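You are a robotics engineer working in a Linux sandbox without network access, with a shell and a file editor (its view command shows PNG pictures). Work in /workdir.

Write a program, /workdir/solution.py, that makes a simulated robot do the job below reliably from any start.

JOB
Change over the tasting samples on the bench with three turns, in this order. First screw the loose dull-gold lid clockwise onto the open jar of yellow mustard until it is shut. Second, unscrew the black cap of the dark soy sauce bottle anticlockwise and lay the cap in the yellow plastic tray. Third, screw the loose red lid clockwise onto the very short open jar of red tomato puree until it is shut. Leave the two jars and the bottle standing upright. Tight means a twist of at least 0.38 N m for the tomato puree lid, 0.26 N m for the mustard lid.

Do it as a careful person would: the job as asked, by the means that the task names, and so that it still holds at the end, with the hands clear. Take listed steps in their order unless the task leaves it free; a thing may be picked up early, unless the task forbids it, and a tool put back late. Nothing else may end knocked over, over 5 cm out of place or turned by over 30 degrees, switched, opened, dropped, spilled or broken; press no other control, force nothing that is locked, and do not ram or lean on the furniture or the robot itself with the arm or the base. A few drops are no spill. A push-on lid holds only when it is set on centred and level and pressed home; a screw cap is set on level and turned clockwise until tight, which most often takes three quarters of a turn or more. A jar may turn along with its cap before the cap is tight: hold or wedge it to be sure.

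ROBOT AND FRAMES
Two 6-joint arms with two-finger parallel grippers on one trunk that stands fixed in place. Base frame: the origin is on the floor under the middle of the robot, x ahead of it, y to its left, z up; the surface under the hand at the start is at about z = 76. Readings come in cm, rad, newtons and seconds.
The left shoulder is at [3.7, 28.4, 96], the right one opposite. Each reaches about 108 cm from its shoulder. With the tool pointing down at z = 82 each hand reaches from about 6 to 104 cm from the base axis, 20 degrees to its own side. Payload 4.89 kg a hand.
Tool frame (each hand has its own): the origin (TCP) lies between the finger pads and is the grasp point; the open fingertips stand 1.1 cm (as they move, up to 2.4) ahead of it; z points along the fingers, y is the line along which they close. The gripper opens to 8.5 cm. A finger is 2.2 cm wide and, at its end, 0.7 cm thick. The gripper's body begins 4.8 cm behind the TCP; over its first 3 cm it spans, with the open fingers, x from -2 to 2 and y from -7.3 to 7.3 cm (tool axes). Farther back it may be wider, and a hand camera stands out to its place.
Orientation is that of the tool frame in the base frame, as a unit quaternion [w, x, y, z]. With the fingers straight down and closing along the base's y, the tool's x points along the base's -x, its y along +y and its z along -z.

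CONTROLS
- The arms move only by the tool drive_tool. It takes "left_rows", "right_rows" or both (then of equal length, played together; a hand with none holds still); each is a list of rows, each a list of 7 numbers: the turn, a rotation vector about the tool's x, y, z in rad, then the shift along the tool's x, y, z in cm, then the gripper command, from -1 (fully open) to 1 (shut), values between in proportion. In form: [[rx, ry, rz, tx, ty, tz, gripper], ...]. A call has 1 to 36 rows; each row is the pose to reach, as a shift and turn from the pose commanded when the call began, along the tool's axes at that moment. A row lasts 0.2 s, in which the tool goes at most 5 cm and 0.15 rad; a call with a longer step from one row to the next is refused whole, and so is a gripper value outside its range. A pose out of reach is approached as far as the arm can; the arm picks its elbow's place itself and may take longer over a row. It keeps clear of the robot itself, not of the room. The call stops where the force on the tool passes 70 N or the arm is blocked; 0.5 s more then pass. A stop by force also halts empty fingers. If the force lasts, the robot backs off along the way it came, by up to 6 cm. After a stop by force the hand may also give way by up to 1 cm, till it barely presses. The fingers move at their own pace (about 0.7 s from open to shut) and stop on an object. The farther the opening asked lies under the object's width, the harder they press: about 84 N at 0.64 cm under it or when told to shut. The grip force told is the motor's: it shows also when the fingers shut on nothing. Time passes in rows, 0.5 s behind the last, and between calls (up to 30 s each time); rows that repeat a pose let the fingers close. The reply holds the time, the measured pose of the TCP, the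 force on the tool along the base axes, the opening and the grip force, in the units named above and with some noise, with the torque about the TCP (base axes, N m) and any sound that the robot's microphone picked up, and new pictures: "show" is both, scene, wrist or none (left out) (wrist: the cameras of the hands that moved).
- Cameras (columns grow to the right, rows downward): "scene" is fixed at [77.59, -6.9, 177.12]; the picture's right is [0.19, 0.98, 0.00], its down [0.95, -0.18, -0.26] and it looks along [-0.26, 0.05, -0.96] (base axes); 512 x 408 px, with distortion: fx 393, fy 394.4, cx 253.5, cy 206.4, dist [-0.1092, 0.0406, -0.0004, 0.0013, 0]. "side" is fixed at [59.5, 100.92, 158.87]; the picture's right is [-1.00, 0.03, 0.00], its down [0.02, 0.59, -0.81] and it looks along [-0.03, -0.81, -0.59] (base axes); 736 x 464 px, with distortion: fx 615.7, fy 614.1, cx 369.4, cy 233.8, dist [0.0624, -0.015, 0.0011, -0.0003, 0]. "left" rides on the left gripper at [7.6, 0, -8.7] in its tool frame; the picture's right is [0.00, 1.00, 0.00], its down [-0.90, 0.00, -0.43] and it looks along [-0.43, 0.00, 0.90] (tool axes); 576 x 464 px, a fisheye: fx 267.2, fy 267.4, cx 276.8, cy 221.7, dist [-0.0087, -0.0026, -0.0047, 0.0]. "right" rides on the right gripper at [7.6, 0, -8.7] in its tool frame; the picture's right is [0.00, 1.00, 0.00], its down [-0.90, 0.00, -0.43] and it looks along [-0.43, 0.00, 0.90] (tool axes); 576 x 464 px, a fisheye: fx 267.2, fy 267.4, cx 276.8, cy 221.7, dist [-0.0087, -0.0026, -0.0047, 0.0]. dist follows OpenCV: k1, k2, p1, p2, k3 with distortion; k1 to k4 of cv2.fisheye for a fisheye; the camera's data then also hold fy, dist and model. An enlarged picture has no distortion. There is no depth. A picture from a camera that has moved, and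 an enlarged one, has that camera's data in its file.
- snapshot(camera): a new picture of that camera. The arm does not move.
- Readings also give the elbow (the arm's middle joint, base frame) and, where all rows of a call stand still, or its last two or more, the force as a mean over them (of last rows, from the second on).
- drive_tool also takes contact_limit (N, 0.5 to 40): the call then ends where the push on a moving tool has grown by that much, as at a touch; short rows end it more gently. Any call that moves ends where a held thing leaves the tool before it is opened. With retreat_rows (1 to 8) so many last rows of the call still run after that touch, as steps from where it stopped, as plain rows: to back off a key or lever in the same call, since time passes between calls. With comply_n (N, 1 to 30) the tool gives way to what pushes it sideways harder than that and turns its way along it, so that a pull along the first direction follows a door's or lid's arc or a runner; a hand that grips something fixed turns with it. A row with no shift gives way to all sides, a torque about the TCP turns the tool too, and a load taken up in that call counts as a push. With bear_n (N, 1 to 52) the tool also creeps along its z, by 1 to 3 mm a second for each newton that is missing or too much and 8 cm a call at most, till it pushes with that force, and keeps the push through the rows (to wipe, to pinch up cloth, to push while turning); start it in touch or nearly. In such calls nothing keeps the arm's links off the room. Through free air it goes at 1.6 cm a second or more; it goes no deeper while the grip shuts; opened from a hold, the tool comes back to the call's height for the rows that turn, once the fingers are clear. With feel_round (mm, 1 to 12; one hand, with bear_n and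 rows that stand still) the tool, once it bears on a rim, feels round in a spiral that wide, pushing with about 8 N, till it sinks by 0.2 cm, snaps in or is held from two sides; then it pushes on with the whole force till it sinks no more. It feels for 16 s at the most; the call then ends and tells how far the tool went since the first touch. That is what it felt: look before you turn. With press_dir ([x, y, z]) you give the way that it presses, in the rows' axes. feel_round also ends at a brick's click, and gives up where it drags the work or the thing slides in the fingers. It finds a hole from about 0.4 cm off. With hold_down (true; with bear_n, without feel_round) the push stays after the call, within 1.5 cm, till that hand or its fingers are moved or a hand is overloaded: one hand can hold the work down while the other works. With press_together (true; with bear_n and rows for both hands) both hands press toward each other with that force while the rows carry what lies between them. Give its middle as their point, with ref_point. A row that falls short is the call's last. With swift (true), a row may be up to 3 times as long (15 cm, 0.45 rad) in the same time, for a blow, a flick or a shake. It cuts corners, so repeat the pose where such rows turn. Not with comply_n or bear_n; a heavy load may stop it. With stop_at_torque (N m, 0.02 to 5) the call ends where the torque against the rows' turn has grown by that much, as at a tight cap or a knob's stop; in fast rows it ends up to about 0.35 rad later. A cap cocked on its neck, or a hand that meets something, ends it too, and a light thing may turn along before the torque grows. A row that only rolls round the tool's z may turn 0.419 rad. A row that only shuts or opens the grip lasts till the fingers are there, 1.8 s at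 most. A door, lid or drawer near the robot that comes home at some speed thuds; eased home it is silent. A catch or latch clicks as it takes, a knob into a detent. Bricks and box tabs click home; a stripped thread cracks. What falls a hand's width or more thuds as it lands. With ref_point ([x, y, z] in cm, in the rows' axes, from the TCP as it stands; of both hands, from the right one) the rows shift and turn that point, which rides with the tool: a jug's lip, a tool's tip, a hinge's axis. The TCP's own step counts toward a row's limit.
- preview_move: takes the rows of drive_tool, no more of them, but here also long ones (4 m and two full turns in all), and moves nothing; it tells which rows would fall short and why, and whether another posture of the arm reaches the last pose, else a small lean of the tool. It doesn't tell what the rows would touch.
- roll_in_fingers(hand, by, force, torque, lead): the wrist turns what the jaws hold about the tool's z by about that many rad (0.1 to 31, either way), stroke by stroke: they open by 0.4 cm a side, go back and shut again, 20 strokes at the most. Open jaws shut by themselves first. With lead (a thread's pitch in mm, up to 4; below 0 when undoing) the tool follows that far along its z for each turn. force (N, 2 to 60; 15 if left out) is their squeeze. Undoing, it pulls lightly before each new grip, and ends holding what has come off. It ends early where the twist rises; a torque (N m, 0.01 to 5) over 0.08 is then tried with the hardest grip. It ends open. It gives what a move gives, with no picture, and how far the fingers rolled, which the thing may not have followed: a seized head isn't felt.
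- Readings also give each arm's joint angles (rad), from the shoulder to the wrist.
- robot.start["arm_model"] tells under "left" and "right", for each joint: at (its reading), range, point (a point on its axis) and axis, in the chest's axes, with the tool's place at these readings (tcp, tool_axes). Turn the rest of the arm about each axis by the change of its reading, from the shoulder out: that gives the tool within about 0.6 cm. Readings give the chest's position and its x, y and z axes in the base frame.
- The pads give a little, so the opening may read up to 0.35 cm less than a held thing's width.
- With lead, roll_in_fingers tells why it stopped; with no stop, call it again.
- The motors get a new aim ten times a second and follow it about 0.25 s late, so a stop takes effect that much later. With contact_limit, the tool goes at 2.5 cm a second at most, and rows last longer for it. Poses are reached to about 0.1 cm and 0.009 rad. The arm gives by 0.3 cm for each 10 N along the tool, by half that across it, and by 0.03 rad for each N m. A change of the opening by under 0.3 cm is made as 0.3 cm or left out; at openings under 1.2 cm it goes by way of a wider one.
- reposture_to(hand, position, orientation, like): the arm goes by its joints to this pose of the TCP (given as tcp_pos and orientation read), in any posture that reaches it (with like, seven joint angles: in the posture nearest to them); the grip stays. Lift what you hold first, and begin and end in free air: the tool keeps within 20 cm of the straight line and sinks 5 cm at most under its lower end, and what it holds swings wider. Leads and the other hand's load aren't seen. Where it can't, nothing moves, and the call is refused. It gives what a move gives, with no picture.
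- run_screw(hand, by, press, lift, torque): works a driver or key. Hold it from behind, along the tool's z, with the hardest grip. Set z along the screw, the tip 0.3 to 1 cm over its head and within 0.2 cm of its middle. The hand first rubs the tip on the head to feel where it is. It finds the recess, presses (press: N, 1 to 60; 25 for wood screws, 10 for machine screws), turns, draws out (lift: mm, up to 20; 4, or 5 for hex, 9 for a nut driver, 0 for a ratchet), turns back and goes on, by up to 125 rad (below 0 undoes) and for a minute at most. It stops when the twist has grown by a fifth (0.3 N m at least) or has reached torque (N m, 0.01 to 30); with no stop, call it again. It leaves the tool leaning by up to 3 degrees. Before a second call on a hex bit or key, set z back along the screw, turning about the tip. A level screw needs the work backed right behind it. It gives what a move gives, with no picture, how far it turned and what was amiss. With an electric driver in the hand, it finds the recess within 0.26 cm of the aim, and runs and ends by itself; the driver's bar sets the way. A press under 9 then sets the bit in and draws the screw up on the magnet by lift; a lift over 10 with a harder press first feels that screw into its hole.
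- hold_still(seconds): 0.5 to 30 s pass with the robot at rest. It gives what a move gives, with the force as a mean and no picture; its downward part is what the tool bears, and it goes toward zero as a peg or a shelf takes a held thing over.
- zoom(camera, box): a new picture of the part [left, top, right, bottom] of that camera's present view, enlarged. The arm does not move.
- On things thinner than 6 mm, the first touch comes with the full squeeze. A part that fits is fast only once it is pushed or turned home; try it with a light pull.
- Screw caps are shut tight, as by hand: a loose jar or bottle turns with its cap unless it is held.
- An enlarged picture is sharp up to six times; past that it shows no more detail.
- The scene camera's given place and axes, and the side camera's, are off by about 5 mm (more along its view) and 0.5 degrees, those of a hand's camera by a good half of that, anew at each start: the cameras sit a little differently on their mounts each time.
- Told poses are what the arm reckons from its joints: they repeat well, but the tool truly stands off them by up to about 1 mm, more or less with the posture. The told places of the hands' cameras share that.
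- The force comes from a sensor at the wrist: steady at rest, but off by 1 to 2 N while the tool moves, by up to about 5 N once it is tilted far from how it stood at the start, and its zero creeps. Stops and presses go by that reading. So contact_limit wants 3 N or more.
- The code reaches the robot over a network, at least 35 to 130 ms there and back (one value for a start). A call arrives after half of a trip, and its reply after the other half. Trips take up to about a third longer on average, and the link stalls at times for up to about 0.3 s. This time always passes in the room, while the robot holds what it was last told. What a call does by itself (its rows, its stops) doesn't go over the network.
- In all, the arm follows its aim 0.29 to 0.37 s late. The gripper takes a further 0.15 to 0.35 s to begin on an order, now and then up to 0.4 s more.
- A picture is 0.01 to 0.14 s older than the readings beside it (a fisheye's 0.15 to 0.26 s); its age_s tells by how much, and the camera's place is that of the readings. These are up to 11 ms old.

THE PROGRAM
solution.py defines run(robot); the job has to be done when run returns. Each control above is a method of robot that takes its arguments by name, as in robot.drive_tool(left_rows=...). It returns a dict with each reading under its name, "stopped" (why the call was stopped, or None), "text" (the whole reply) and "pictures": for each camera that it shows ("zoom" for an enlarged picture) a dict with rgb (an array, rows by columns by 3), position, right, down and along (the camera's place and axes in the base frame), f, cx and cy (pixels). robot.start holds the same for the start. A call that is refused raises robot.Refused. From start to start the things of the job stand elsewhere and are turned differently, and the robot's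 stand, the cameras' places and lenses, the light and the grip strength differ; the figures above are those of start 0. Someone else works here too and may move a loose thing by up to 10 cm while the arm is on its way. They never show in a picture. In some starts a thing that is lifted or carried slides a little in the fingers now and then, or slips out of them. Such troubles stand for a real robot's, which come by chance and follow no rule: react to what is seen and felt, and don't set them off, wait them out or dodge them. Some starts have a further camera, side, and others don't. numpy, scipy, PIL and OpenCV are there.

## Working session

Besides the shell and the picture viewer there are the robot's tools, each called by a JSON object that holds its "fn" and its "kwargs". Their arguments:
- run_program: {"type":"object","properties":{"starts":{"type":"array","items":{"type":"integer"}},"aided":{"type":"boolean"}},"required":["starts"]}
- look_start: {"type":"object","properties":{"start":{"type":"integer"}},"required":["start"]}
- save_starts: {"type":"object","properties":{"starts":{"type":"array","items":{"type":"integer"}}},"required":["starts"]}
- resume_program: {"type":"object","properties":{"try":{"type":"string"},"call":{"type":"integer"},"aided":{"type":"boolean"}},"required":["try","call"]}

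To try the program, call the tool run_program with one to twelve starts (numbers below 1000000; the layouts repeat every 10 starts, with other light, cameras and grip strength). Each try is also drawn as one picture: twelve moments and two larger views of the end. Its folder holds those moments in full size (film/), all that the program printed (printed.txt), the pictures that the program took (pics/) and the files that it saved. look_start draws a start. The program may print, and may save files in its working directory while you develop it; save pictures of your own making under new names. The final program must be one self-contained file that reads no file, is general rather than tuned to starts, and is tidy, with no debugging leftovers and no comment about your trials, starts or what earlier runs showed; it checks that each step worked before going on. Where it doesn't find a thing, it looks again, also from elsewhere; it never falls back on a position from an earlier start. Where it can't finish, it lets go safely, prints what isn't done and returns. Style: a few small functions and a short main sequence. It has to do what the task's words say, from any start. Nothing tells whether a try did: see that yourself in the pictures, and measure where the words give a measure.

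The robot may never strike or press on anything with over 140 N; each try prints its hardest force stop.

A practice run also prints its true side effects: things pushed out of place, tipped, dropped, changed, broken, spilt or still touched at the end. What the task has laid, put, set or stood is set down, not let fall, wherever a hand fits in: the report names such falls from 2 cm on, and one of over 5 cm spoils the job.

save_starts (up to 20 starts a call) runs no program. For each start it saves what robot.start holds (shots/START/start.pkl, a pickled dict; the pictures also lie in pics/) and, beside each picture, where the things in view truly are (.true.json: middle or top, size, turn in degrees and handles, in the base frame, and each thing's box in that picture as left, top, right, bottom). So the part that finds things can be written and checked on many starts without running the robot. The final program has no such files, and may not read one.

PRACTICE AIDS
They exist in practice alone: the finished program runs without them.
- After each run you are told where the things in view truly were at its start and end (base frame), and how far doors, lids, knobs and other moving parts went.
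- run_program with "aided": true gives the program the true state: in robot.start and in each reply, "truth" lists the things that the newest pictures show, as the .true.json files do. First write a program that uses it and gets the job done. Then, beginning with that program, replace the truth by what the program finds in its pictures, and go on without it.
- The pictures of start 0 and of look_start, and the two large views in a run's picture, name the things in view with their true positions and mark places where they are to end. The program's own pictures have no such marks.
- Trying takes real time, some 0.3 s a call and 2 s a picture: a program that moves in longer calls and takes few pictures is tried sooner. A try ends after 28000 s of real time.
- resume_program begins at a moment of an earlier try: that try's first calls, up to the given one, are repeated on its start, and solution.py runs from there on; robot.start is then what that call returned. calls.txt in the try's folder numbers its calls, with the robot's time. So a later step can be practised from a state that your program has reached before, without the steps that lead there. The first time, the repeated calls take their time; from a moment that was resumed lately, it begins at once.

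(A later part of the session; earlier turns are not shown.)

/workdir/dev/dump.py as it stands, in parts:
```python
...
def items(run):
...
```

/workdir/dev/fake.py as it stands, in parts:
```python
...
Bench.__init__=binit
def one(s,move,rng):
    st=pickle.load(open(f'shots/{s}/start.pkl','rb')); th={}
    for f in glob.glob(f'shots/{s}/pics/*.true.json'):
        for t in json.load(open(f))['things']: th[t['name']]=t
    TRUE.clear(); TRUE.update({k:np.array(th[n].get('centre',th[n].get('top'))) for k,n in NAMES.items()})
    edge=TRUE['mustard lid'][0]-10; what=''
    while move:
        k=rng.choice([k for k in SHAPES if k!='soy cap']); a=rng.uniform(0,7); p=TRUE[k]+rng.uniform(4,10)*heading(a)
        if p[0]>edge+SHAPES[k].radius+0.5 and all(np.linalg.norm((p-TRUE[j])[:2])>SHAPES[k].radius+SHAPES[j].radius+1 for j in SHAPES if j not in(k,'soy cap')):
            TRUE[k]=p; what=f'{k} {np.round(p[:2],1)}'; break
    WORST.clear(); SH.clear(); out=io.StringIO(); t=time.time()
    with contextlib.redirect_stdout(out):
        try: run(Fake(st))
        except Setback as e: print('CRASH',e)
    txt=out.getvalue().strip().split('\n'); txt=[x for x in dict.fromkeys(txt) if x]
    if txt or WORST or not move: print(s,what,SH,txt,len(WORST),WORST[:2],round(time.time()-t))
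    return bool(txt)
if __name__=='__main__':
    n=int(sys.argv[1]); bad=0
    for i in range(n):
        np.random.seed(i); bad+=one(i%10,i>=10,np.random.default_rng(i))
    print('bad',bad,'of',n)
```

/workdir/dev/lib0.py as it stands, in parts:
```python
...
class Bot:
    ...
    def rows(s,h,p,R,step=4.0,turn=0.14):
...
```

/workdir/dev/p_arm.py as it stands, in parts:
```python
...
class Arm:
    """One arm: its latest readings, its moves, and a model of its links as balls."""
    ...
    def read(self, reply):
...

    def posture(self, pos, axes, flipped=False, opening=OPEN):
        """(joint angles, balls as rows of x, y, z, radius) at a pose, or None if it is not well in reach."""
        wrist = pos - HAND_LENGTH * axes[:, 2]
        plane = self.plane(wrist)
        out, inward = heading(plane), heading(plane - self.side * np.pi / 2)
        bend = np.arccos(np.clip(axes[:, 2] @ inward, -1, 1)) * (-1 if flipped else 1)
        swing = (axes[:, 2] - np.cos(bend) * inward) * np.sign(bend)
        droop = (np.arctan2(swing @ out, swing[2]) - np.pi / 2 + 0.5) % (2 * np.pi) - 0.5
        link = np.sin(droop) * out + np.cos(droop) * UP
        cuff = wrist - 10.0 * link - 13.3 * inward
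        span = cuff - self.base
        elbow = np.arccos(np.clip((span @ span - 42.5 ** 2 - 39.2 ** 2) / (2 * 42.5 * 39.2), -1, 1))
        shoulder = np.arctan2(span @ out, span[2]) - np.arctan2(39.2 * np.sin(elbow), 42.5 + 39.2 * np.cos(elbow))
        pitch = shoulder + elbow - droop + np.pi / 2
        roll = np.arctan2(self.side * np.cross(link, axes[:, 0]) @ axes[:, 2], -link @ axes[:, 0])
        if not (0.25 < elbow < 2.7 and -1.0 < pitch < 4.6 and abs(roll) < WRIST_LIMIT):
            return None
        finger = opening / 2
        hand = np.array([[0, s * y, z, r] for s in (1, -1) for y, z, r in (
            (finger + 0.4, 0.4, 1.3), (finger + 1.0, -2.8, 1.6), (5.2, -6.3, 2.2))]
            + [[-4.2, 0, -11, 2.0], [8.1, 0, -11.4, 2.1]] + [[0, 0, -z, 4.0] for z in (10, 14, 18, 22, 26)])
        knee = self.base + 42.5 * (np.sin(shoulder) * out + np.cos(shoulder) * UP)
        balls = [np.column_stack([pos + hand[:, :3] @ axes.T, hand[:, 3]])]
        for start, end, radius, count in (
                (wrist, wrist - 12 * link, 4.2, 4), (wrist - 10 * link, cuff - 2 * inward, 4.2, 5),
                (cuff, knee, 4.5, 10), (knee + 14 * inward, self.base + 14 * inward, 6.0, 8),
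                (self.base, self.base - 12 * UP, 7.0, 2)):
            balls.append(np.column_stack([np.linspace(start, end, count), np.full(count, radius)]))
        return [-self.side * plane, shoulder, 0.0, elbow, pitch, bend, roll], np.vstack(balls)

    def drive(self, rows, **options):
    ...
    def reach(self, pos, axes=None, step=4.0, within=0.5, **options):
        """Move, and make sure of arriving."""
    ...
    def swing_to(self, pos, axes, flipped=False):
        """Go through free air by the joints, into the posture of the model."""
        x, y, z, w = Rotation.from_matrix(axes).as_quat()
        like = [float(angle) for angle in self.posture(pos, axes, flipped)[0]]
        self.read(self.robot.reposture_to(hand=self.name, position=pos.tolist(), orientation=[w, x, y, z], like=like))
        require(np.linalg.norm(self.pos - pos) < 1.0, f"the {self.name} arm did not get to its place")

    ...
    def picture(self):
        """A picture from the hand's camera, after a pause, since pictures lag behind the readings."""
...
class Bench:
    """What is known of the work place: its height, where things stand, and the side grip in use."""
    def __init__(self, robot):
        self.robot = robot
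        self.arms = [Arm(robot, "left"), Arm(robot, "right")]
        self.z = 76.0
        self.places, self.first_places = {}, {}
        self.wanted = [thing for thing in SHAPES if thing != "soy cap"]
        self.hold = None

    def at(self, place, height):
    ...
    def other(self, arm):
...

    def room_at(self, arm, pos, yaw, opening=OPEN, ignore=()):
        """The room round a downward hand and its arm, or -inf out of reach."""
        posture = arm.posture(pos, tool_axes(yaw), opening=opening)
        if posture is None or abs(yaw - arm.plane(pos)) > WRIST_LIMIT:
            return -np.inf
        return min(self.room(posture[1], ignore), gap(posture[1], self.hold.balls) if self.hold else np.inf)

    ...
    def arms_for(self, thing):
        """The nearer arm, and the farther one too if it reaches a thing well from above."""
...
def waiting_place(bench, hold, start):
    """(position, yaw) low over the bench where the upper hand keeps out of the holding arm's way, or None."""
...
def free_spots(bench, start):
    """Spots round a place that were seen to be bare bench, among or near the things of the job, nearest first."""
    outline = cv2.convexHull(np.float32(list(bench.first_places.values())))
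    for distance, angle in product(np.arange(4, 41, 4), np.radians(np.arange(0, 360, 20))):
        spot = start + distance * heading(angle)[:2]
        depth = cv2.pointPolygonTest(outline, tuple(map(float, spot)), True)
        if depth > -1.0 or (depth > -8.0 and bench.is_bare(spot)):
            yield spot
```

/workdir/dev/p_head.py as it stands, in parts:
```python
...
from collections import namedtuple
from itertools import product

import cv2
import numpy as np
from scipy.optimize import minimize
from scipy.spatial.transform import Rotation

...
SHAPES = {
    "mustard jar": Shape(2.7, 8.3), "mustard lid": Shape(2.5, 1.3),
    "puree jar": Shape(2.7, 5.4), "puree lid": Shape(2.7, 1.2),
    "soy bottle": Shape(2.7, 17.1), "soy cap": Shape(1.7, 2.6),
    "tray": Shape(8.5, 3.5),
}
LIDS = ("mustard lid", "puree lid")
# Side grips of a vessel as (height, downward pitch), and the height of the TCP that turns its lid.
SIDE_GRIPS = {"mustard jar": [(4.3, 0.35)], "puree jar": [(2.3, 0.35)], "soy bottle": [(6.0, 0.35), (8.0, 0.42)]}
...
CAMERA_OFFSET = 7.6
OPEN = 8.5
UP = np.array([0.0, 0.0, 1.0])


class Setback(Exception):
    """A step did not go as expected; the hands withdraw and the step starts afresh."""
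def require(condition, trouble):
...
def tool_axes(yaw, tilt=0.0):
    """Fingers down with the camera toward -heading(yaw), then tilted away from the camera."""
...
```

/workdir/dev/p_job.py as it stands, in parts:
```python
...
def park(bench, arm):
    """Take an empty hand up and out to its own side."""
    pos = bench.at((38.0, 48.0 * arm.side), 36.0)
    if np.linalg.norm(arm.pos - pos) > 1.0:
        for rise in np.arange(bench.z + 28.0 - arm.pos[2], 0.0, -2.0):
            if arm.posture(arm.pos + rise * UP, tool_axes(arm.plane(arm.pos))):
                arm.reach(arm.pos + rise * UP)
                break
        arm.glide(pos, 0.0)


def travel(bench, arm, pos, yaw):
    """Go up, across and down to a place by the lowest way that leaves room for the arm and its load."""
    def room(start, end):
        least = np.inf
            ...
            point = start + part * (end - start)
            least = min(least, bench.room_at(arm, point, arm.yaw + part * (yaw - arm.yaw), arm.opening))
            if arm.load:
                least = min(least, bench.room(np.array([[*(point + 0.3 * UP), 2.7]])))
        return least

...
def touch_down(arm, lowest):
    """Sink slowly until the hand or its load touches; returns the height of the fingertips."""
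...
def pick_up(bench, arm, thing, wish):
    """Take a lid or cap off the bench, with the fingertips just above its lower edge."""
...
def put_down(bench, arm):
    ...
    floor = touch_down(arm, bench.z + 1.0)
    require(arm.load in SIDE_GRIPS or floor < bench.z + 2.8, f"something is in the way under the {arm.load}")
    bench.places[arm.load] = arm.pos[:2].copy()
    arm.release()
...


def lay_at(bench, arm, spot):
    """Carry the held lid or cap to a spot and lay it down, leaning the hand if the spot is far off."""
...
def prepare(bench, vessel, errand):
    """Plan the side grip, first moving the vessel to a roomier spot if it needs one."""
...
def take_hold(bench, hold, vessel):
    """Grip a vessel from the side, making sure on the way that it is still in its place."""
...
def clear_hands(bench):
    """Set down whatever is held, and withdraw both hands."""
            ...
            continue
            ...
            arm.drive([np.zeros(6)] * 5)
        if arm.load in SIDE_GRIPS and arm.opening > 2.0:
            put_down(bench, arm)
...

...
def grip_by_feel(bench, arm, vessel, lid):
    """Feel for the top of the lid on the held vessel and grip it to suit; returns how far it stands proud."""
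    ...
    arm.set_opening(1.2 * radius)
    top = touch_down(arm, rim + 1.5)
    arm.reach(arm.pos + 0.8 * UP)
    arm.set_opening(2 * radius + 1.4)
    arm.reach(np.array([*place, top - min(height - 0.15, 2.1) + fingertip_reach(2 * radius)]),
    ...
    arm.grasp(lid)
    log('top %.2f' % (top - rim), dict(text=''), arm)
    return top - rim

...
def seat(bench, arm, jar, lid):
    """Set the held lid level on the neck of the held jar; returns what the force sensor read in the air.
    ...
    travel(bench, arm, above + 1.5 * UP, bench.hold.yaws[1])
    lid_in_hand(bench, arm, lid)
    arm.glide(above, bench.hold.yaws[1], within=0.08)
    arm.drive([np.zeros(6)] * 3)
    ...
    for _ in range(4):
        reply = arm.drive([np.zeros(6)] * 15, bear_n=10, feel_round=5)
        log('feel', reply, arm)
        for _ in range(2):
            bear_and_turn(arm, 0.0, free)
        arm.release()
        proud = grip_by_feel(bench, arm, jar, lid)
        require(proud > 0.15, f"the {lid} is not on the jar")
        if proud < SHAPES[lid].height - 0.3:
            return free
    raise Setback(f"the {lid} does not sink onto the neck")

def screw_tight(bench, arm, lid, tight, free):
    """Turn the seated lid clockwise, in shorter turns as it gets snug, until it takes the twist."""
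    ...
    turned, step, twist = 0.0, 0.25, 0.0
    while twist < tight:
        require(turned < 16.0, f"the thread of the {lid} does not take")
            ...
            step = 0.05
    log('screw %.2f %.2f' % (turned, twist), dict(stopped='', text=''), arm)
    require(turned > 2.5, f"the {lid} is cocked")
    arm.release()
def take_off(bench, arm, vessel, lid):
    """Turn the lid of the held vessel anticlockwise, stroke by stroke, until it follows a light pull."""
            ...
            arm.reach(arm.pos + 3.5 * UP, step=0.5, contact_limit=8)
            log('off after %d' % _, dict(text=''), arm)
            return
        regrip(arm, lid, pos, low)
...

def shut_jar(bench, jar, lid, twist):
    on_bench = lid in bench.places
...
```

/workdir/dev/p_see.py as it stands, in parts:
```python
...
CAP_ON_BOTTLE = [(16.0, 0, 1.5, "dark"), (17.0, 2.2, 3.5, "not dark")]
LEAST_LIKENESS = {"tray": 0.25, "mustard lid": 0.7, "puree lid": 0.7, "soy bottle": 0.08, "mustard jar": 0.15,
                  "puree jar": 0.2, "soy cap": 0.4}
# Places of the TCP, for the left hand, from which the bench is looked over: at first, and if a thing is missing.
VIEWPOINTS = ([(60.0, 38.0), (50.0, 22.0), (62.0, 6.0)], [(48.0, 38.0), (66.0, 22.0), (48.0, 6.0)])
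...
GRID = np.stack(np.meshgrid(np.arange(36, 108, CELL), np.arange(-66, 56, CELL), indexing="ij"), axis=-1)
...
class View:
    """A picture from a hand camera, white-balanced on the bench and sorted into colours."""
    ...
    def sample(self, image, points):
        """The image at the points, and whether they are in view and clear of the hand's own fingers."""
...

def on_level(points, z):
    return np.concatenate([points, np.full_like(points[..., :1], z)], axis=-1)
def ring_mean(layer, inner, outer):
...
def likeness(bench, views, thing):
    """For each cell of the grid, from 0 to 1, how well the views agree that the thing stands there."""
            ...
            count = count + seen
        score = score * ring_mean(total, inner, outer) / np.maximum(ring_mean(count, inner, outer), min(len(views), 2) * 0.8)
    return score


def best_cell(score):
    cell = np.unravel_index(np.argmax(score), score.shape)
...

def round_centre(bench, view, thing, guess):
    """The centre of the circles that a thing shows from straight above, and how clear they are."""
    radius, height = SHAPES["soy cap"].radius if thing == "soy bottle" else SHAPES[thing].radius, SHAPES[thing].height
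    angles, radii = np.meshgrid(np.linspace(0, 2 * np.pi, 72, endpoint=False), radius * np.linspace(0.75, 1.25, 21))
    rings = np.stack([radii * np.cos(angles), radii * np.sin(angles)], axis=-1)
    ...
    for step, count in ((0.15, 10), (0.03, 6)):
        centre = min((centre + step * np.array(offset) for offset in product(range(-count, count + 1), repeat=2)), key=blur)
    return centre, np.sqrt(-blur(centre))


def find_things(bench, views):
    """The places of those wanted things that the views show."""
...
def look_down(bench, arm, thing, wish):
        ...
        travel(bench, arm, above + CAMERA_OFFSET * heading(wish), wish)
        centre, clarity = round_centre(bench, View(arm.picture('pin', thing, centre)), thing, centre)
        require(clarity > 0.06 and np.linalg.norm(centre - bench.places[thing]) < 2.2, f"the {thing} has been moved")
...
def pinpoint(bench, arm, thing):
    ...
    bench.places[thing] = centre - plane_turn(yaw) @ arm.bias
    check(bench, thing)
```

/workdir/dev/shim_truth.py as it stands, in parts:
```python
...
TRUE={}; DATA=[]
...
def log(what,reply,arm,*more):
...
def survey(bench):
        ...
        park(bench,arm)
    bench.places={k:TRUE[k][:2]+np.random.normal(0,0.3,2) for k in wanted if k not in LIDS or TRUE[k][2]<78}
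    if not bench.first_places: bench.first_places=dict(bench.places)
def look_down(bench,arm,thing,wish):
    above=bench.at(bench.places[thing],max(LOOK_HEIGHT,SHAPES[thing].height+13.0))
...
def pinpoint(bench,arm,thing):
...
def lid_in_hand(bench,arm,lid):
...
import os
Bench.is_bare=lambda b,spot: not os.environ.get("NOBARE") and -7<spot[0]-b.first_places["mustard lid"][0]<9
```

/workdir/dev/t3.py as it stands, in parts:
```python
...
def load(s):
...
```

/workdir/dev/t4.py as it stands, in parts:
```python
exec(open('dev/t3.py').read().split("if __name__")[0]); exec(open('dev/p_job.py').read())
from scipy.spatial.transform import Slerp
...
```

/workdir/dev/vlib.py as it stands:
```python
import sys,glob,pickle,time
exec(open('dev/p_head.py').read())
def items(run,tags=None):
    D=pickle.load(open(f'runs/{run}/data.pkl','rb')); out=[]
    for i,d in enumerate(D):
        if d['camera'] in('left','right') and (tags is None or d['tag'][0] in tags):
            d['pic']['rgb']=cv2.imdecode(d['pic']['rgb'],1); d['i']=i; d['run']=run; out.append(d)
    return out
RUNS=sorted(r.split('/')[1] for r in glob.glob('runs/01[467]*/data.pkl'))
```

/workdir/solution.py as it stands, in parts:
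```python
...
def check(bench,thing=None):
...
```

```bash
cd /workdir && cat > dev/lay.py <<'EOF'
import json,glob,pickle,numpy as np
NAMES={'mj':'mustard jar','ml':'mustard lid','sb':'soy sauce bottle','pj':'tomato puree jar','pl':'tomato puree lid','tr':'tester tray'}
for s in range(10):
    th={}
    for f in glob.glob(f'shots/{s}/pics/*.true.json'):
        for t in json.load(open(f))['things']: th[t['name']+(str(np.round(t.get('centre',[0,0])[1])) if 'dish' in t['name'] else '')]=t
    P={k:np.array(th[n].get('centre',th[n].get('top')))[:2] for k,n in NAMES.items()}
    e=np.array([P['ml'][0]-10,0])
    print(s,'edge',e[0],{k:np.round(v-e).astype(int).tolist() for k,v in P.items()})
    if s in (0,7): print('     ',{k:np.round(np.array(t.get('centre',t.get('top')))-[e[0],0,76]).astype(int).tolist() for k,t in th.items() if k not in NAMES.values()})
EOF
python dev/lay.py; time python dev/fake.py 80 | tail -8
```

```text
0 edge 45.0 {'mj': [22, -1], 'ml': [10, 25], 'sb': [4, -5], 'pj': [20, -13], 'pl': [10, -29], 'tr': [36, 20]}
      {'soy sauce cap': [4, -5, 16], 'tasting dish-20.0': [32, -20, 2], 'tasting dish-30.0': [32, -30, 2]}
1 edge 45.0 {'mj': [4, 10], 'ml': [10, 25], 'sb': [16, 14], 'pj': [12, -15], 'pl': [10, -29], 'tr': [31, 24]}
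2 edge 50.0 {'mj': [20, 22], 'ml': [10, 25], 'sb': [20, -6], 'pj': [10, -21], 'pl': [10, -29], 'tr': [35, 28]}
3 edge 50.0 {'mj': [15, 39], 'ml': [10, 25], 'sb': [5, 1], 'pj': [6, -20], 'pl': [10, -29], 'tr': [39, 23]}
4 edge 50.0 {'mj': [11, 32], 'ml': [10, 20], 'sb': [19, 0], 'pj': [5, -20], 'pl': [10, -34], 'tr': [33, 14]}
5 edge 45.0 {'mj': [27, 12], 'ml': [10, 25], 'sb': [17, 4], 'pj': [9, -15], 'pl': [10, -29], 'tr': [28, 33]}
6 edge 45.0 {'mj': [8, -3], 'ml': [10, 25], 'sb': [20, 3], 'pj': [19, -35], 'pl': [10, -29], 'tr': [27, 27]}
7 edge 55.0 {'mj': [33, 12], 'ml': [10, 20], 'sb': [3, 4], 'pj': [4, -18], 'pl': [10, -34], 'tr': [34, 29]}
      {'soy sauce cap': [3, 4, 16], 'tasting dish-25.0': [32, -25, 2], 'tasting dish-35.0': [32, -35, 2], 'mint dip lid': [34, 49, 10], 'sponge': [32, -47, 2], 'tray for opened packs': [34, 29, 2], 'red chilli sauce cap': [44, 50, 19], 'mint dip jar': [34, 49, 5], 'stock card': [32, -6, 0], 'burger dip lid': [34, 58, 10]}
8 edge 55.0 {'mj': [28, 28], 'ml': [10, 20], 'sb': [6, -13], 'pj': [4, -44], 'pl': [10, -34], 'tr': [39, 28]}
9 edge 50.0 {'mj': [27, 4], 'ml': [10, 20], 'sb': [22, 15], 'pj': [11, -45], 'pl': [10, -34], 'tr': [34, 33]}
7  [] [] 0 [] 1
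8  [('mus', 8)] [] 0 [] 1
9  [('pur', 20)] [] 0 [] 2
5 mustard jar [62.1 10.8] [('mus', 7)] ['Setback: no way was found to hold the mustard jar', 'Setback: there is no room to grip the mustard jar', 'Not done: shut the mustard', 'Not done: lay the soy cap in the tray', 'Not done: shut the tomato puree'] 0 [] 17
7 mustard jar [91.7  6.3] [] ['Setback: no way was found to hold the mustard jar', 'Not done: shut the mustard', 'Not done: lay the soy cap in the tray', 'Not done: shut the tomato puree'] 0 [] 14
6 puree jar [ 74.2 -34.2] [('soy', 4)] [] 1 [('unreach', 'left', [73.0, -34.0, 79.0], True)] 1
9 soy bottle [76.  12.4] [('mus', 3), ('pur', 20)] ['Setback: no way was found to hold the mustard jar'] 0 [] 8
bad 3 of 80
real	2m33.770s
user	2m33.547s
sys	0m0.167s
```

```bash
cd /workdir && python - <<'EOF'
s=open('dev/fake.py').read()
s=s.replace("    while move:\n","""    if move=='random':
        move=False; edge=rng.choice([45,50,55]); dy=rng.choice([0,-5]); U=rng.uniform
        while True:
            P={'mustard lid':(10,25+dy),'puree lid':(10,-29+dy),'mustard jar':(U(3,33),U(-6,41)),'soy bottle':(U(3,24),U(-15,17)),'puree jar':(U(3,22),U(-47,-11)),'tray':(U(26,40),U(12,35))}
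            P={k:np.array(v,float) for k,v in P.items()}
            if all(np.linalg.norm(P[a]-P[b])>(12 if 'tray' in (a,b) else 8 if a in LIDS or b in LIDS else 11) for a in P for b in P if a<b): break
        for k,v in P.items(): TRUE[k]=np.array([v[0]+edge,v[1],76.6])
        what={k[:3]+k[-3:]:np.round(TRUE[k][:2]).astype(int).tolist() for k in P}; quiet=True
    while move:
""").replace("what=''\n","what=''; quiet=move\n").replace("or not move: print","or not quiet: print")
s=s.replace("""    for i in range(n):
        np.random.seed(i); bad+=one(i%10,i>=10,np.random.default_rng(i))""","""    for i in (range(n) if len(sys.argv)<4 else map(int,sys.argv[3:])):
        np.random.seed(i); bad+=one(i%10,'random' if len(sys.argv)>2 and sys.argv[2]=='r' else i>=10,np.random.default_rng(i),i)""").replace("def one(s,move,rng):","def one(s,move,rng,i):").replace("print(s,what","print(i,what").replace("return bool(txt)","return any('Not done' in x or 'CRASH' in x for x in txt)")
open('dev/fake.py','w').write(s)
EOF
(NOBARE=1 OMP_NUM_THREADS=1 python dev/fake.py 120 r > tmp/f1.txt &  OMP_NUM_THREADS=1 python dev/fake.py 120 r > tmp/f2.txt; wait); cut -c1-420 tmp/f1.txt; echo; cut -c1-420 tmp/f2.txt
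```

```text
1 {'muslid': [60, 20], 'purlid': [60, -34], 'musjar': [54, 29], 'soytle': [64, -4], 'purjar': [68, -36], 'traray': [82, 15]} [('pur', 11)] [] 1 [('arms', 'left', [52.0, 23.0, 106.0])] 1
24 {'muslid': [60, 25], 'purlid': [60, -29], 'musjar': [78, 27], 'soytle': [62, 15], 'purjar': [54, -18], 'traray': [84, 13]} [('mus', 32), ('mus', 40)] ['Setback: there is no room to grip the mustard jar', 'Setback: no way was found to hold the mustard jar'] 1 [('things', 'left', [68.0, 10.0, 83.0])] 10
32 {'muslid': [65, 25], 'purlid': [65, -29], 'musjar': [75, 12], 'soytle': [65, 7], 'purjar': [76, -12], 'traray': [90, 31]} [('mus', 3)] ['Setback: the right hand has no free way'] 0 [] 3
39 {'muslid': [65, 20], 'purlid': [65, -34], 'musjar': [82, 30], 'soytle': [69, -9], 'purjar': [65, -25], 'traray': [86, 18]} [('mus', 11)] ['Setback: no way was found to hold the mustard jar'] 0 [] 1
51 {'muslid': [60, 20], 'purlid': [60, -34], 'musjar': [66, -5], 'soytle': [59, -14], 'purjar': [69, -44], 'traray': [84, 34]} [('mus', 4), ('pur', 20)] ['Setback: no way was found to hold the puree jar'] 0 [] 8
92 {'muslid': [60, 20], 'purlid': [60, -34], 'musjar': [55, 10], 'soytle': [60, -14], 'purjar': [69, -46], 'traray': [76, 27]} [] ['Setback: no way was found to hold the puree jar', 'Not done: shut the tomato puree'] 0 [] 8
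108 {'muslid': [55, 20], 'purlid': [55, -34], 'musjar': [52, 38], 'soytle': [57, -12], 'purjar': [64, -23], 'traray': [75, 14]} [('pur', 19), ('pur', 20), ('pur', 19)] ['Setback: there is no room to grip the puree jar', 'Setback: the left hand has no free way'] 0 [] 7
bad 1 of 120

1 {'muslid': [60, 20], 'purlid': [60, -34], 'musjar': [54, 29], 'soytle': [64, -4], 'purjar': [68, -36], 'traray': [82, 15]} [('pur', 11)] [] 1 [('arms', 'left', [52.0, 23.0, 106.0])] 1
24 {'muslid': [60, 25], 'purlid': [60, -29], 'musjar': [78, 27], 'soytle': [62, 15], 'purjar': [54, -18], 'traray': [84, 13]} [('mus', 32), ('mus', 12)] ['Setback: there is no room to grip the mustard jar'] 0 [] 4
32 {'muslid': [65, 25], 'purlid': [65, -29], 'musjar': [75, 12], 'soytle': [65, 7], 'purjar': [76, -12], 'traray': [90, 31]} [('mus', 3), ('mus', 4)] ['Setback: the right hand has no free way'] 0 [] 4
36 {'muslid': [60, 25], 'purlid': [60, -29], 'musjar': [58, 5], 'soytle': [65, 15], 'purjar': [63, -41], 'traray': [82, 29]} [('soy', 4), ('pur', 4)] [] 1 [('unreach', 'left', [59.0, -43.0, 79.0], True)] 2
51 {'muslid': [60, 20], 'purlid': [60, -34], 'musjar': [66, -5], 'soytle': [59, -14], 'purjar': [69, -44], 'traray': [84, 34]} [('mus', 4), ('pur', 20)] ['Setback: no way was found to hold the puree jar'] 0 [] 7
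bad 0 of 120
```

```bash
cd /workdir && cat > dev/v8.py <<'EOF'
exec(open('dev/vlib.py').read()); exec(open('dev/p_see.py').read())
class Bn: z=76.0
b=Bn(); rows=[]
for run in ['018_start50','018_start57','018_start58','018_start59','019_start61','019_start62']:
    D=items(run,['survey'])[:6]; views=[View(d['pic']) for d in D]; T=D[-1]['true']
    bare=np.zeros(GRID.shape[:2],bool); col=[]
    k=cv2.getStructuringElement(cv2.MORPH_ELLIPSE,(19,19))
    for v in views:
        v.light=v.rgb.mean(axis=2)
        L,seen=v.sample(v.light,on_level(GRID,76.0)); B,_=v.sample(v.colours['bench'],on_level(GRID,76.0)); C,_=v.sample(v.rgb,on_level(GRID,76.0))
        L=np.float32(L*seen*(B>0.9))
        bare|=cv2.erode(L,k)>np.maximum(0.8*cv2.dilate(L,k),0.5)
        col.append(np.where(seen[...,None],C,np.nan))
    im=np.uint8(np.clip(np.nan_to_num(np.nanmedian(col,0))*170,0,255))[...,::-1].copy()
    im[bare]=im[bare]*0.5+np.array([0,110,0])
    rows.append(cv2.resize(im,None,fx=2,fy=2))
cv2.imwrite('dev/a.png',np.vstack([np.hstack(rows[i:i+2]) for i in (0,2,4)]))
EOF
python dev/v8.py 2>&1 | grep -v Warn | head
```

```text
  im=np.uint8(np.clip(np.nan_to_num(np.nanmedian(col,0))*170,0,255))[...,::-1].copy()
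```

View /workdir/dev/a.png

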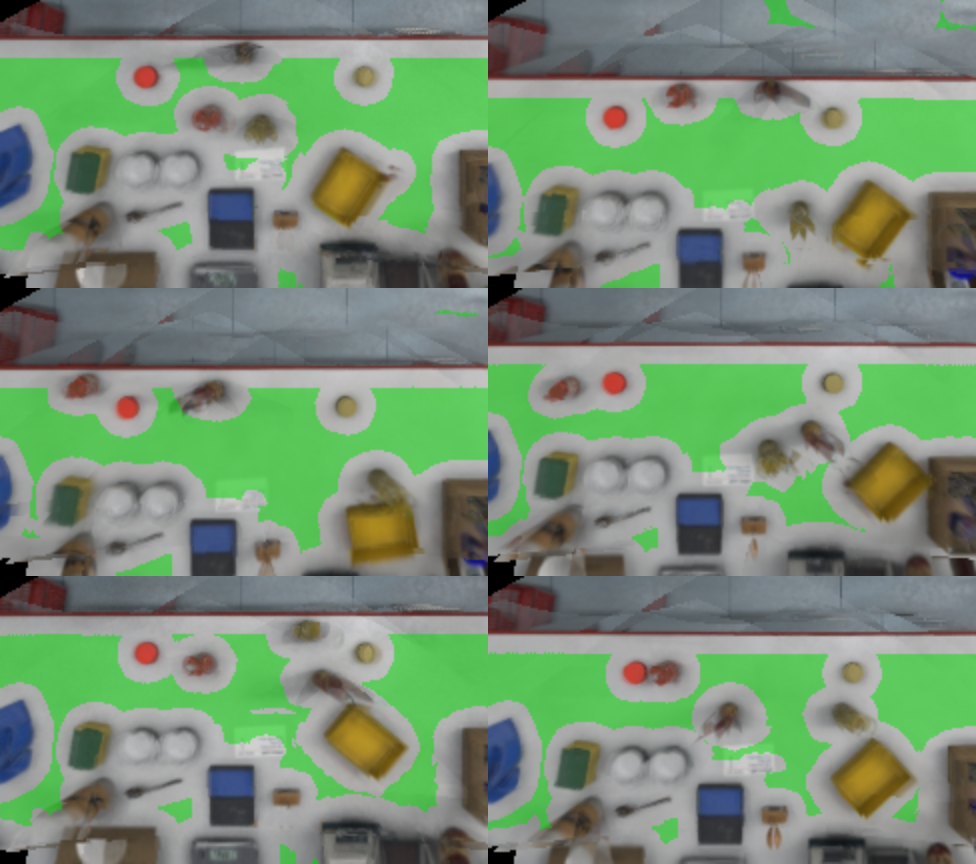

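```bash
cd /workdir && mkdir -p dev/old19 && cp dev/p_*.py dev/hook.py dev/old19/ && python - <<'EOF'
def edit(path, pairs):
    s=open(path).read()
    for a,b in pairs:
        assert s.count(a)==1,(path,a,s.count(a))
        s=s.replace(a,b)
    open(path,'w').write(s)

edit('dev/p_head.py',[
("from itertools import product\n","from itertools import combinations, product\nfrom math import prod\n"),
("from scipy.optimize import minimize\n",""),
('LIDS = ("mustard lid", "puree lid")\n','VESSELS = ("mustard jar", "puree jar", "soy bottle")\nLIDS = ("mustard lid", "puree lid")\n'),
("OPEN = 8.5\n","OPEN = 8.5\nROUNDS = 16             # of looking and working, setbacks included\n"),
])
edit('dev/p_arm.py',[
("def posture(self, pos, axes, flipped=False, opening=OPEN):","def posture(self, pos, axes, flipped=False, opening=OPEN, least_bend=0.25):"),
("if not (0.25 < elbow < 2.7","if not (least_bend < elbow < 2.7"),
("""        like = [float(angle) for angle in self.posture(pos, axes, flipped)[0]]
""","""        posture = self.posture(pos, axes, flipped)
        require(posture, f"the {self.name} arm has no posture for its place")
        like = [float(angle) for angle in posture[0]]
"""),
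("""        self.places, self.first_places = {}, {}
        self.wanted = [thing for thing in SHAPES if thing != "soy cap"]
""","""        self.wanted = [thing for thing in SHAPES if thing != "soy cap"]     # what may be loose on the bench
        self.places, self.first_places, self.doubted_places = {}, {}, {}
        self.views, self.first_views, self.unseen = [], [], []
"""),
("def room_at(self, arm, pos, yaw, opening=OPEN, ignore=()):","def room_at(self, arm, pos, yaw, opening=OPEN, ignore=(), least_bend=0.25):"),
("posture = arm.posture(pos, tool_axes(yaw), opening=opening)\n        if posture","posture = arm.posture(pos, tool_axes(yaw), False, opening, least_bend)\n        if posture"),
('''"""Spots round a place that were seen to be bare bench, among or near the things of the job, nearest first."""''','''"""Spots round a place, nearest first, that lie among the things of the job or on bare bench beside them."""'''),
("bench.is_bare(spot)","is_bare(bench, spot)"),
])
s=open('dev/p_see.py').read()
a=s.index('def best_cell'); b=s.index('def round_centre')
s=s[:a]+s[b:]
a=s.index('def find_things'); b=s.index('def look_down')
s=s[:a]+'''def is_bare(bench, spot):
    """Whether some view shows plain bench all round a spot."""
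    patch = on_level(GRID[distances(spot) < 4.6][None], bench.z)
    for view in bench.views if patch.size else []:
        colours, seen = view.sample(view.rgb, patch)
        if seen.all() and colours.min() > max(0.75 * colours.max(), 0.5):
            return True
    return False


def candidates(bench, thing):
    """The likeliest places of a thing as (likeness, place), with None as the place for its not being there."""
    score = likeness(bench, bench.views, thing)
    if thing == "soy cap":      # small dark things that were there from the first are not the cap
        score -= cv2.dilate(likeness(bench, bench.first_views, thing), np.ones((5, 5)))
    if thing in bench.places:
        score *= np.where(distances(bench.places[thing]) < 12.0, 1.0, 0.6)
    found = [(LEAST_LIKENESS[thing], None)]
    while len(found) < 4 and score.max() > LEAST_LIKENESS[thing]:
        place = GRID[np.unravel_index(np.argmax(score), score.shape)]
        found.append((score.max(), place))
        score *= distances(place) > 4.0
    return found


def find_things(bench):
    """The places of the wanted things that fit the views best, with no two things in one spot."""
    choices = product(*(candidates(bench, thing) for thing in bench.wanted))
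    for choice in sorted(choices, key=lambda choice: -prod(score for score, _ in choice)):
        places = {thing: place for thing, (_, place) in zip(bench.wanted, choice) if place is not None}
        pairs = combinations([place for thing, place in places.items() if thing != "tray"], 2)
        if all(np.linalg.norm(one - other) > 3.9 for one, other in pairs):
            return places


def survey(bench):
    """Look the bench over with both hands, and again from other places if a thing is missing."""
    bench.views = []
    for viewpoints in VIEWPOINTS:
        for arm in bench.arms:
            for x, y in viewpoints:
                arm.reach(bench.at((x, y * arm.side), 36.0), tool_axes(0.0, 0.25), step=4.8)
                bench.views.append(View(arm.picture()))
            park(bench, arm)
        found = find_things(bench)
        bench.unseen = [thing for thing in bench.wanted if thing not in found]
        if not bench.unseen:
            break
    bench.places.update(found)
    bench.first_places = {**found, **bench.first_places}
    bench.first_views = bench.first_views or bench.views
    for thing in (*VESSELS, "tray"):
        require(thing in bench.places, f"the {thing} was not found")


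def confirm(bench, arm, thing):
    """Make sure, by a look from where the hand is, that a thing has not been moved.

    A place that was doubted before, and where the thing has since been measured anew, is trusted."""
    place = bench.places[thing]
    if np.linalg.norm(place - bench.doubted_places.get(thing, np.inf)) > 0.7:
        score = likeness(bench, [View(arm.picture())], thing)
        if score[distances(place) < 1.2].max() < max(0.7 * score[distances(place) < 11.0].max(), 0.015):
            bench.doubted_places[thing] = place
            raise Setback(f"the {thing} has been moved")


'''+s[b:]
s=s.replace("arm.picture('pin', thing, centre)","arm.picture()").replace("    check(bench, thing)\n","")
s=s.replace('''def on_level(''','''def distances(place):
    return np.linalg.norm(GRID - place, axis=2)


def on_level(''')
s=s.replace('''        score = score * ring_mean(total, inner, outer) / np.maximum(ring_mean(count, inner, outer), min(len(views), 2) * 0.8)
''','''        count = np.maximum(ring_mean(count, inner, outer), 0.8 * min(len(views), 2))
        score = score * ring_mean(total, inner, outer) / count
''')
s=s.replace('''"mustard lid": 0.7, "puree lid": 0.7''','''"mustard lid": 0.65, "puree lid": 0.6''').replace('"soy cap": 0.4}','"soy cap": 0.35}')
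s=s.replace('''    radius, height = SHAPES["soy cap"].radius if thing == "soy bottle" else SHAPES[thing].radius, SHAPES[thing].height
''','''    radius, height = SHAPES["soy cap" if thing == "soy bottle" else thing].radius, SHAPES[thing].height
''')
s=s.replace('''        centre = min((centre + step * np.array(offset) for offset in product(range(-count, count + 1), repeat=2)), key=blur)
''','''        centre = min(centre + step * np.array(list(product(range(-count, count + 1), repeat=2))), key=blur)
''')
open('dev/p_see.py','w').write(s)

edit('dev/p_job.py',[
("""            least = min(least, bench.room_at(arm, point, arm.yaw + part * (yaw - arm.yaw), arm.opening))
""","""            point_yaw = arm.yaw + part * (yaw - arm.yaw)
            least = min(least, bench.room_at(arm, point, point_yaw, arm.opening, least_bend=0.02))
"""),
("require(arm.load in SIDE_GRIPS or","require(arm.load in VESSELS or"),
("if arm.load in SIDE_GRIPS and","if arm.load in VESSELS and"),
("""    top = touch_down(arm, rim + 1.5)
""","""    top = touch_down(arm, rim + 1.5)
    require(top - rim > (0.15 if lid in LIDS else -0.5), f"the {lid} is not on the {vessel}")
"""),
("    log('top %.2f' % (top - rim), dict(text=''), arm)\n",""),
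("    lid_in_hand(bench, arm, lid)\n    arm.glide","    arm.glide"),
("""        reply = arm.drive([np.zeros(6)] * 15, bear_n=10, feel_round=5)
        log('feel', reply, arm)
""","""        arm.drive([np.zeros(6)] * 15, bear_n=10, feel_round=5)
"""),
("""        proud = grip_by_feel(bench, arm, jar, lid)
        require(proud > 0.15, f"the {lid} is not on the jar")
        if proud < SHAPES[lid].height - 0.3:
""","""        if grip_by_feel(bench, arm, jar, lid) < SHAPES[lid].height - 0.3:
"""),
("    log('screw %.2f %.2f' % (turned, twist), dict(stopped='', text=''), arm)\n",""),
("            log('off after %d' % _, dict(text=''), arm)\n",""),
])
s=open('dev/p_job.py').read()
s=s[:s.index('def shut_jar')]+'''def hold_and_take_off(bench, vessel, lid, errand):
    """Hold a vessel and take its lid off; returns the arm that has the lid."""
    hold = prepare(bench, vessel, errand)
    arm = bench.other(hold.arm)
    pinpoint(bench, arm, vessel)
    park(bench, arm)
    take_hold(bench, hold, vessel)
    take_off(bench, arm, vessel, lid)
    return arm


def fetch_and_hold(bench, jar, lid):
    """Pick a lid up from the bench and hold its jar; returns the arm that has the lid."""
    hold = prepare(bench, jar, lid)
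    arm = bench.other(hold.arm)
    pinpoint(bench, arm, jar)
    pick_up(bench, arm, lid, hold.yaws[1])
    waiting = waiting_place(bench, hold, arm.pos)
    require(waiting, "the hands are in each other's way")
    travel(bench, arm, *waiting)
    take_hold(bench, hold, jar)
    return arm


def shut_jar(bench, jar, lid):
    require(lid in bench.first_places, f"the {lid} was not found")
    if lid in bench.places:
        arm = fetch_and_hold(bench, jar, lid)
    else:                       # a setback has left it on the jar
        arm = hold_and_take_off(bench, jar, lid, jar)
    free = seat(bench, arm, jar, lid)
    screw_tight(bench, arm, lid, free)
    bench.wanted.remove(lid)


def uncap_bottle(bench, bottle, cap):
    if cap in bench.places:     # a setback has left it on the bench
        arms = [arm for arm in bench.arms_for(cap) if arm in bench.arms_for("tray")]
        require(arms, f"no hand reaches both the {cap} and the tray")
        arm = arms[0]
        pick_up(bench, arm, cap, arm.yaw)
    else:
        arm = hold_and_take_off(bench, bottle, cap, "tray")
    lay_at(bench, arm, bench.places["tray"])


def turns_left(bench):
    """The turns that are not done, in their order, as (work, vessel, lid)."""
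    cap_laid = "soy cap" in bench.places and np.linalg.norm(bench.places["soy cap"] - bench.places["tray"]) < 6.3
    turns = [(shut_jar, "mustard jar", "mustard lid"), (uncap_bottle, "soy bottle", "soy cap"),
             (shut_jar, "puree jar", "puree lid")]
    return [(work, vessel, lid) for work, vessel, lid in turns if (lid in bench.wanted if lid in LIDS else not cap_laid)]


def run(robot):
    bench = Bench(robot)
    for rounds_left in reversed(range(ROUNDS)):
        try:
            clear_hands(bench)
            survey(bench)
            if not turns_left(bench) or rounds_left < 2:
                break
            work, vessel, lid = turns_left(bench)[0]
            work(bench, vessel, lid)
        except (Setback, robot.Refused) as trouble:
            print("Setback:", trouble)
    for _, vessel, lid in turns_left(bench):
        print(f"Not done: the {lid} is not", f"tight on the {vessel}" if lid in LIDS else "in the tray")
    for thing in bench.unseen:
        print(f"Not seen at the last look: the {thing}")
'''
s=s.replace("def screw_tight(bench, arm, lid, tight, free):","def screw_tight(bench, arm, lid, free):").replace("while twist < tight:","while twist < TIGHT[lid]:")
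open('dev/p_job.py','w').write(s)
edit('dev/p_head.py',[("# Side grips of","TIGHT = {\"mustard lid\": 0.42, \"puree lid\": 0.58}    # N m, with a margin over the 0.26 and 0.38 asked\n# Side grips of")])
EOF
cat > dev/hook.py <<'EOF'

# ---- dev hook
import pickle, sys
TRUE={}; DATA=[]; BENCH=[]
NAMES={'mustard jar':'mustard jar','mustard lid':'mustard lid','soy bottle':'soy sauce bottle','soy cap':'soy sauce cap','puree jar':'tomato puree jar','puree lid':'tomato puree lid','tray':'tester tray'}
def snap(bench,camera,tag):
    o=bench.robot.snapshot(camera=camera)
    for t in o.get('truth',[]):
        for k,n in NAMES.items():
            if t['name']==n:
                c=np.array(t.get('centre',t.get('top')))
                if k in TRUE and k in bench.places and np.linalg.norm(c[:2]-TRUE[k][:2])>1 and np.linalg.norm(c[:2]-bench.places[k])>2: print('   [truth] moved',k,TRUE[k],c,tag[0])
                TRUE[k]=c; TRUE[k+'_t']=(t.get('tilt'),t.get('yaw'))
    p=dict(o['pictures'][camera]); p['rgb']=cv2.imencode('.png',p['rgb'])[1]
    DATA.append(dict(tag=tag,camera=camera,pic=p,true=dict(TRUE),arms={a.name:(a.pos,a.axes,a.opening) for a in bench.arms}))
    return o
_init=Bench.__init__
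def _i(s,r): _init(s,r); BENCH.append(s)
Bench.__init__=_i
def _picture(self):
    f=sys._getframe(1); L=f.f_locals; n=f.f_code.co_name
    tag=('survey',list(BENCH[0].wanted)) if n=='survey' else ('again',L['thing']) if n=='confirm' else ('pin',L.get('thing'),L.get('centre'))
    self.drive([np.zeros(6)]*2); return snap(BENCH[0],self.name,tag)['pictures'][self.name]
Arm.picture=_picture
def after(name,show):
    f=globals()[name]
    def g(*a,**k):
        r=f(*a,**k); show(r,*a); return r
    globals()[name]=g
def _sv(r,b):
    pickle.dump(DATA,open('data.pkl','wb'))
    print('\nsurvey',[(round(float(np.linalg.norm(b.places[k]-TRUE[k][:2])),1) if k in TRUE else np.round(b.places[k]).tolist()) if k not in b.unseen else k+' UNSEEN' for k in b.wanted],end=';')
after('survey',_sv)
after('pinpoint',lambda r,b,a,k: k in TRUE and print(' pin',k,np.round(b.places[k]-TRUE[k][:2],2).tolist(),end=';'))
after('grip_by_feel',lambda r,*a: print(' top %.2f'%r,end=';'))
after('shift',lambda r,b,a,v,s: print(' shift',v,np.round(s),end=';'))
TW=[]
after('bear_and_turn',lambda r,a,ang,f: TW.append((ang,r)))
def _st(r,*a): print(' screw %.2f %.2f'%(sum(t[0] for t in TW),TW[-1][1]),end=';'); TW.clear()
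after('screw_tight',_st)
_run=run
def run(robot):
    try: _run(robot)
    finally: pickle.dump(DATA,open('data.pkl','wb'))
EOF
cat > dev/build.sh <<'EOF'
#!/bin/sh
# build.sh [extra dev files]: no argument = final program
cd /workdir && cat dev/p_head.py dev/p_arm.py dev/p_see.py dev/p_job.py "$@" > solution.py && python -c "import ast;ast.parse(open('solution.py').read())"
EOF
chmod +x dev/build.sh; dev/build.sh dev/hook.py
python - <<'EOF'
s=open('/workdir/dev/shim_truth.py').read()
s=s.replace('Bench.is_bare=lambda','is_bare=lambda').replace("    bench.places={k:TRUE[k][:2]+np.random.normal(0,0.3,2) for k in wanted if k not in LIDS or TRUE[k][2]<78}","    bench.places={k:TRUE[k][:2]+np.random.normal(0,0.3,2) for k in wanted if k not in LIDS or TRUE[k][2]<78}")
open('/workdir/dev/shim_truth.py','w').write(s)
EOF
cat > dev/v9.py <<'EOF'
exec(open('dev/vlib.py').read()); exec(open('dev/p_see.py').read())
import sys
class Bn: z=76.0
RUNS=sorted(r.split('/')[1] for g in sys.argv[1:] for r in glob.glob(f'runs/{g}*/data.pkl'))
for run in RUNS:
    D=items(run,['survey']); n=6 if run>='018' else 4; b=Bn(); b.places={}; b.first_views=[]; out=[]
    for j in range(0,len(D),n):
        b.views=[View(d['pic']) for d in D[j:j+n]]; T=D[j+n-1]['true']
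        b.wanted=[k for k in SHAPES if k!='soy cap' or 'soy cap' in D[j]['tag'][1]]   # lids stay wanted: must be absent when on jars
        t=time.time(); P=find_things(b); t=time.time()-t
        for k in b.wanted:
            there=k in D[j]['tag'][1]
            if there and (k not in P or np.linalg.norm(P[k]-T[k][:2])>1.3): out.append((j//n,k,P.get(k),T[k]))
            if not there and k in P: out.append((j//n,k,'ghost',P[k]))
        if 'soy cap' in b.wanted: out.append([round(float(c[0]),2) for c in candidates(b,'soy cap')[1:]])
        b.places={k:v for k,v in P.items() if k not in LIDS}; b.first_views=b.first_views or b.views
    print(run,out,round(t,2),[is_bare(b,np.array(p)) for p in ((60,-5.),(70,-50.),(80,-30.),(40,0.),(30,0.))])
EOF
python dev/v9.py 014 016 017 018 019; (OMP_NUM_THREADS=1 python dev/fake.py 120 r > tmp/f1.txt &  OMP_NUM_THREADS=1 python dev/fake.py 60 > tmp/f2.txt; wait); cut -c1-420 tmp/f1.txt; echo; cut -c1-320 tmp/f2.txt
```

```text
014_start21 [] 0.26 [True, True, False, False, False]
014_start22 [] 0.25 [True, True, False, False, False]
014_start23 [(2, 'soy bottle', None, array([55. ,  1.5, 84.4]))] 0.25 [False, True, False, False, False]
014_start24 [(2, 'soy bottle', None, array([69.2,  0.4, 84.4]))] 0.25 [True, True, False, False, False]
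014_start25 [] 0.24 [True, True, False, False, False]
014_start26 [(2, 'soy bottle', None, array([68.5,  3.3, 84.4]))] 0.24 [False, True, False, False, False]
016_start22 [(1, 'tray', array([86.5, 28.5]), array([85.2, 28.4, 76.4])), (2, 'tray', array([86.5, 28.5]), array([85.2, 28.4, 76.4])), [0.87], [0.87]] 0.28 [True, True, False, False, False]
016_start25 [[0.86, 0.39], [0.86]] 0.28 [False, False, False, False, False]
016_start27 [[0.83], [0.83]] 0.27 [False, True, False, False, False]
016_start28 [(2, 'soy cap', array([93. , 27.5]), array([94.4, 27.8, 77.7])), [0.79, 0.46, 0.36], [0.82]] 0.28 [False, True, False, False, False]
017_start30 [(0, 'soy bottle', None, array([49. , -5.1, 84.4]))] 0.24 [True, True, False, False, False]
017_start31 [] 0.25 [True, True, False, False, False]
017_start33 [] 0.24 [True, True, False, False, False]
017_start36 [] 0.24 [False, True, False, False, False]
017_start37 [] 0.24 [False, True, False, False, False]
017_start39 [] 0.24 [True, True, False, False, False]
017_start40 [(0, 'soy bottle', None, array([49. , -5.1, 84.4]))] 0.24 [True, True, False, False, False]
017_start49 [] 0.24 [True, True, False, False, False]
018_start50 [] 0.33 [True, True, False, False, False]
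018_start51 [] 0.33 [True, True, False, False, False]
018_start57 [] 0.33 [False, True, False, True, False]
018_start58 [] 0.33 [False, True, True, True, False]
018_start59 [] 0.33 [True, True, False, False, False]
019_start60 [[0.89], [0.89]] 0.38 [True, True, False, False, False]
019_start61 [[0.89], [0.89]] 0.38 [True, True, False, False, False]
019_start62 [[0.8], [0.81]] 0.38 [True, True, False, False, False]
019_start63 [(2, 'soy cap', array([88.5, 22. ]), array([55. ,  1.1, 96.5])), [0.84], [0.84]] 0.38 [False, True, False, False, False]
1 {'muslid': [60, 20], 'purlid': [60, -34], 'musjar': [54, 29], 'soytle': [64, -4], 'purjar': [68, -36], 'traray': [82, 15]} [('pur', 11)] [] 1 [('arms', 'left', [52.0, 23.0, 106.0])] 1
12 {'muslid': [60, 25], 'purlid': [60, -29], 'musjar': [59, 0], 'soytle': [69, -14], 'purjar': [71, -42], 'traray': [84, 22]} [('pur', 36)] [] 1 [('unreach', 'left', [60.0, -29.0, 94.0], False)] 4
20 {'muslid': [65, 25], 'purlid': [65, -29], 'musjar': [86, 3], 'soytle': [69, -4], 'purjar': [65, -14], 'traray': [93, 26]} [('mus', 4), ('pur', 4)] [] 1 [('unreach', 'right', [65.0, 25.0, 94.0], False)] 2
24 {'muslid': [60, 25], 'purlid': [60, -29], 'musjar': [78, 27], 'soytle': [62, 15], 'purjar': [54, -18], 'traray': [84, 13]} [('mus', 32), ('mus', 12)] ['Setback: there is no room to grip the mustard jar'] 0 [] 4
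32 {'muslid': [65, 25], 'purlid': [65, -29], 'musjar': [75, 12], 'soytle': [65, 7], 'purjar': [76, -12], 'traray': [90, 31]} [('mus', 3)] [] 1 [('unreach', 'right', [65.0, 25.0, 94.0], False)] 3
36 {'muslid': [60, 25], 'purlid': [60, -29], 'musjar': [58, 5], 'soytle': [65, 15], 'purjar': [63, -41], 'traray': [82, 29]} [('soy', 4), ('pur', 4)] [] 1 [('unreach', 'left', [59.0, -43.0, 79.0], True)] 2
51 {'muslid': [60, 20], 'purlid': [60, -34], 'musjar': [66, -5], 'soytle': [59, -14], 'purjar': [69, -44], 'traray': [84, 34]} [('mus', 4), ('pur', 20)] ['Setback: no way was found to hold the puree jar'] 0 [] 7
72 {'muslid': [65, 20], 'purlid': [65, -34], 'musjar': [84, -3], 'soytle': [59, 6], 'purjar': [76, -42], 'traray': [91, 13]} [('pur', 19)] [] 1 [('unreach', 'right', [84.0, -3.0, 99.0], False)] 2
73 {'muslid': [65, 25], 'purlid': [65, -29], 'musjar': [67, 7], 'soytle': [79, -8], 'purjar': [59, -16], 'traray': [83, 31]} [('soy', 4)] [] 1 [('unreach', 'left', [78.0, -5.0, 103.0], False)] 1
77 {'muslid': [55, 20], 'purlid': [55, -34], 'musjar': [65, 5], 'soytle': [55, -5], 'purjar': [55, -18], 'traray': [72, 21]} [] [] 1 [('unreach', 'left', [55.0, -34.0, 90.0], False)] 2
107 {'muslid': [55, 20], 'purlid': [55, -34], 'musjar': [75, 35], 'soytle': [50, -6], 'purjar': [59, -42], 'traray': [77, 15]} [('mus', 8), ('pur', 20)] [] 1 [('unreach', 'left', [55.0, -34.0, 90.0], False)] 4
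114 {'muslid': [55, 20], 'purlid': [55, -34], 'musjar': [50, 38], 'soytle': [56, 1], 'purjar': [64, -31], 'traray': [73, 17]} [('pur', 8)] [] 1 [('unreach', 'left', [55.0, -34.0, 90.0], False)] 2
bad 0 of 120

0  [] [] 0 [] 1
1  [] [] 0 [] 1
2  [] [] 0 [] 1
3  [] [] 0 [] 1
4  [] [] 0 [] 1
5  [] [] 0 [] 1
6  [('soy', 4), ('pur', 16)] [] 0 [] 2
7  [] [] 0 [] 1
8  [('mus', 8)] [] 0 [] 1
9  [('pur', 20)] [] 0 [] 2
35 mustard jar [62.1 10.8] [('mus', 7)] ['Setback: no way was found to hold the mustard jar', 'Setback: there is no room to grip the mustard jar', 'Not done: the mustard lid is not tight on the mustard jar', 'Not done: the soy cap is not in the tray', 'Not done: the puree lid is not tight on the puree jar'] 0 [] 42
41 puree lid [ 57.9 -32.7] [] [] 1 [('unreach', 'left', [58.0, -33.0, 86.0], False)] 1
47 mustard jar [91.7  6.3] [] ['Setback: no way was found to hold the mustard jar', 'Not done: the mustard lid is not tight on the mustard jar', 'Not done: the soy cap is not in the tray', 'Not done: the puree lid is not tight on the puree jar'] 0 [] 34
56 puree jar [ 74.2 -34.2] [('soy', 4)] [] 1 [('unreach', 'left', [73.0, -34.0, 79.0], True)] 1
59 soy bottle [76.  12.4] [('mus', 3), ('pur', 20)] ['Setback: no way was found to hold the mustard jar'] 0 [] 8
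bad 2 of 60
```

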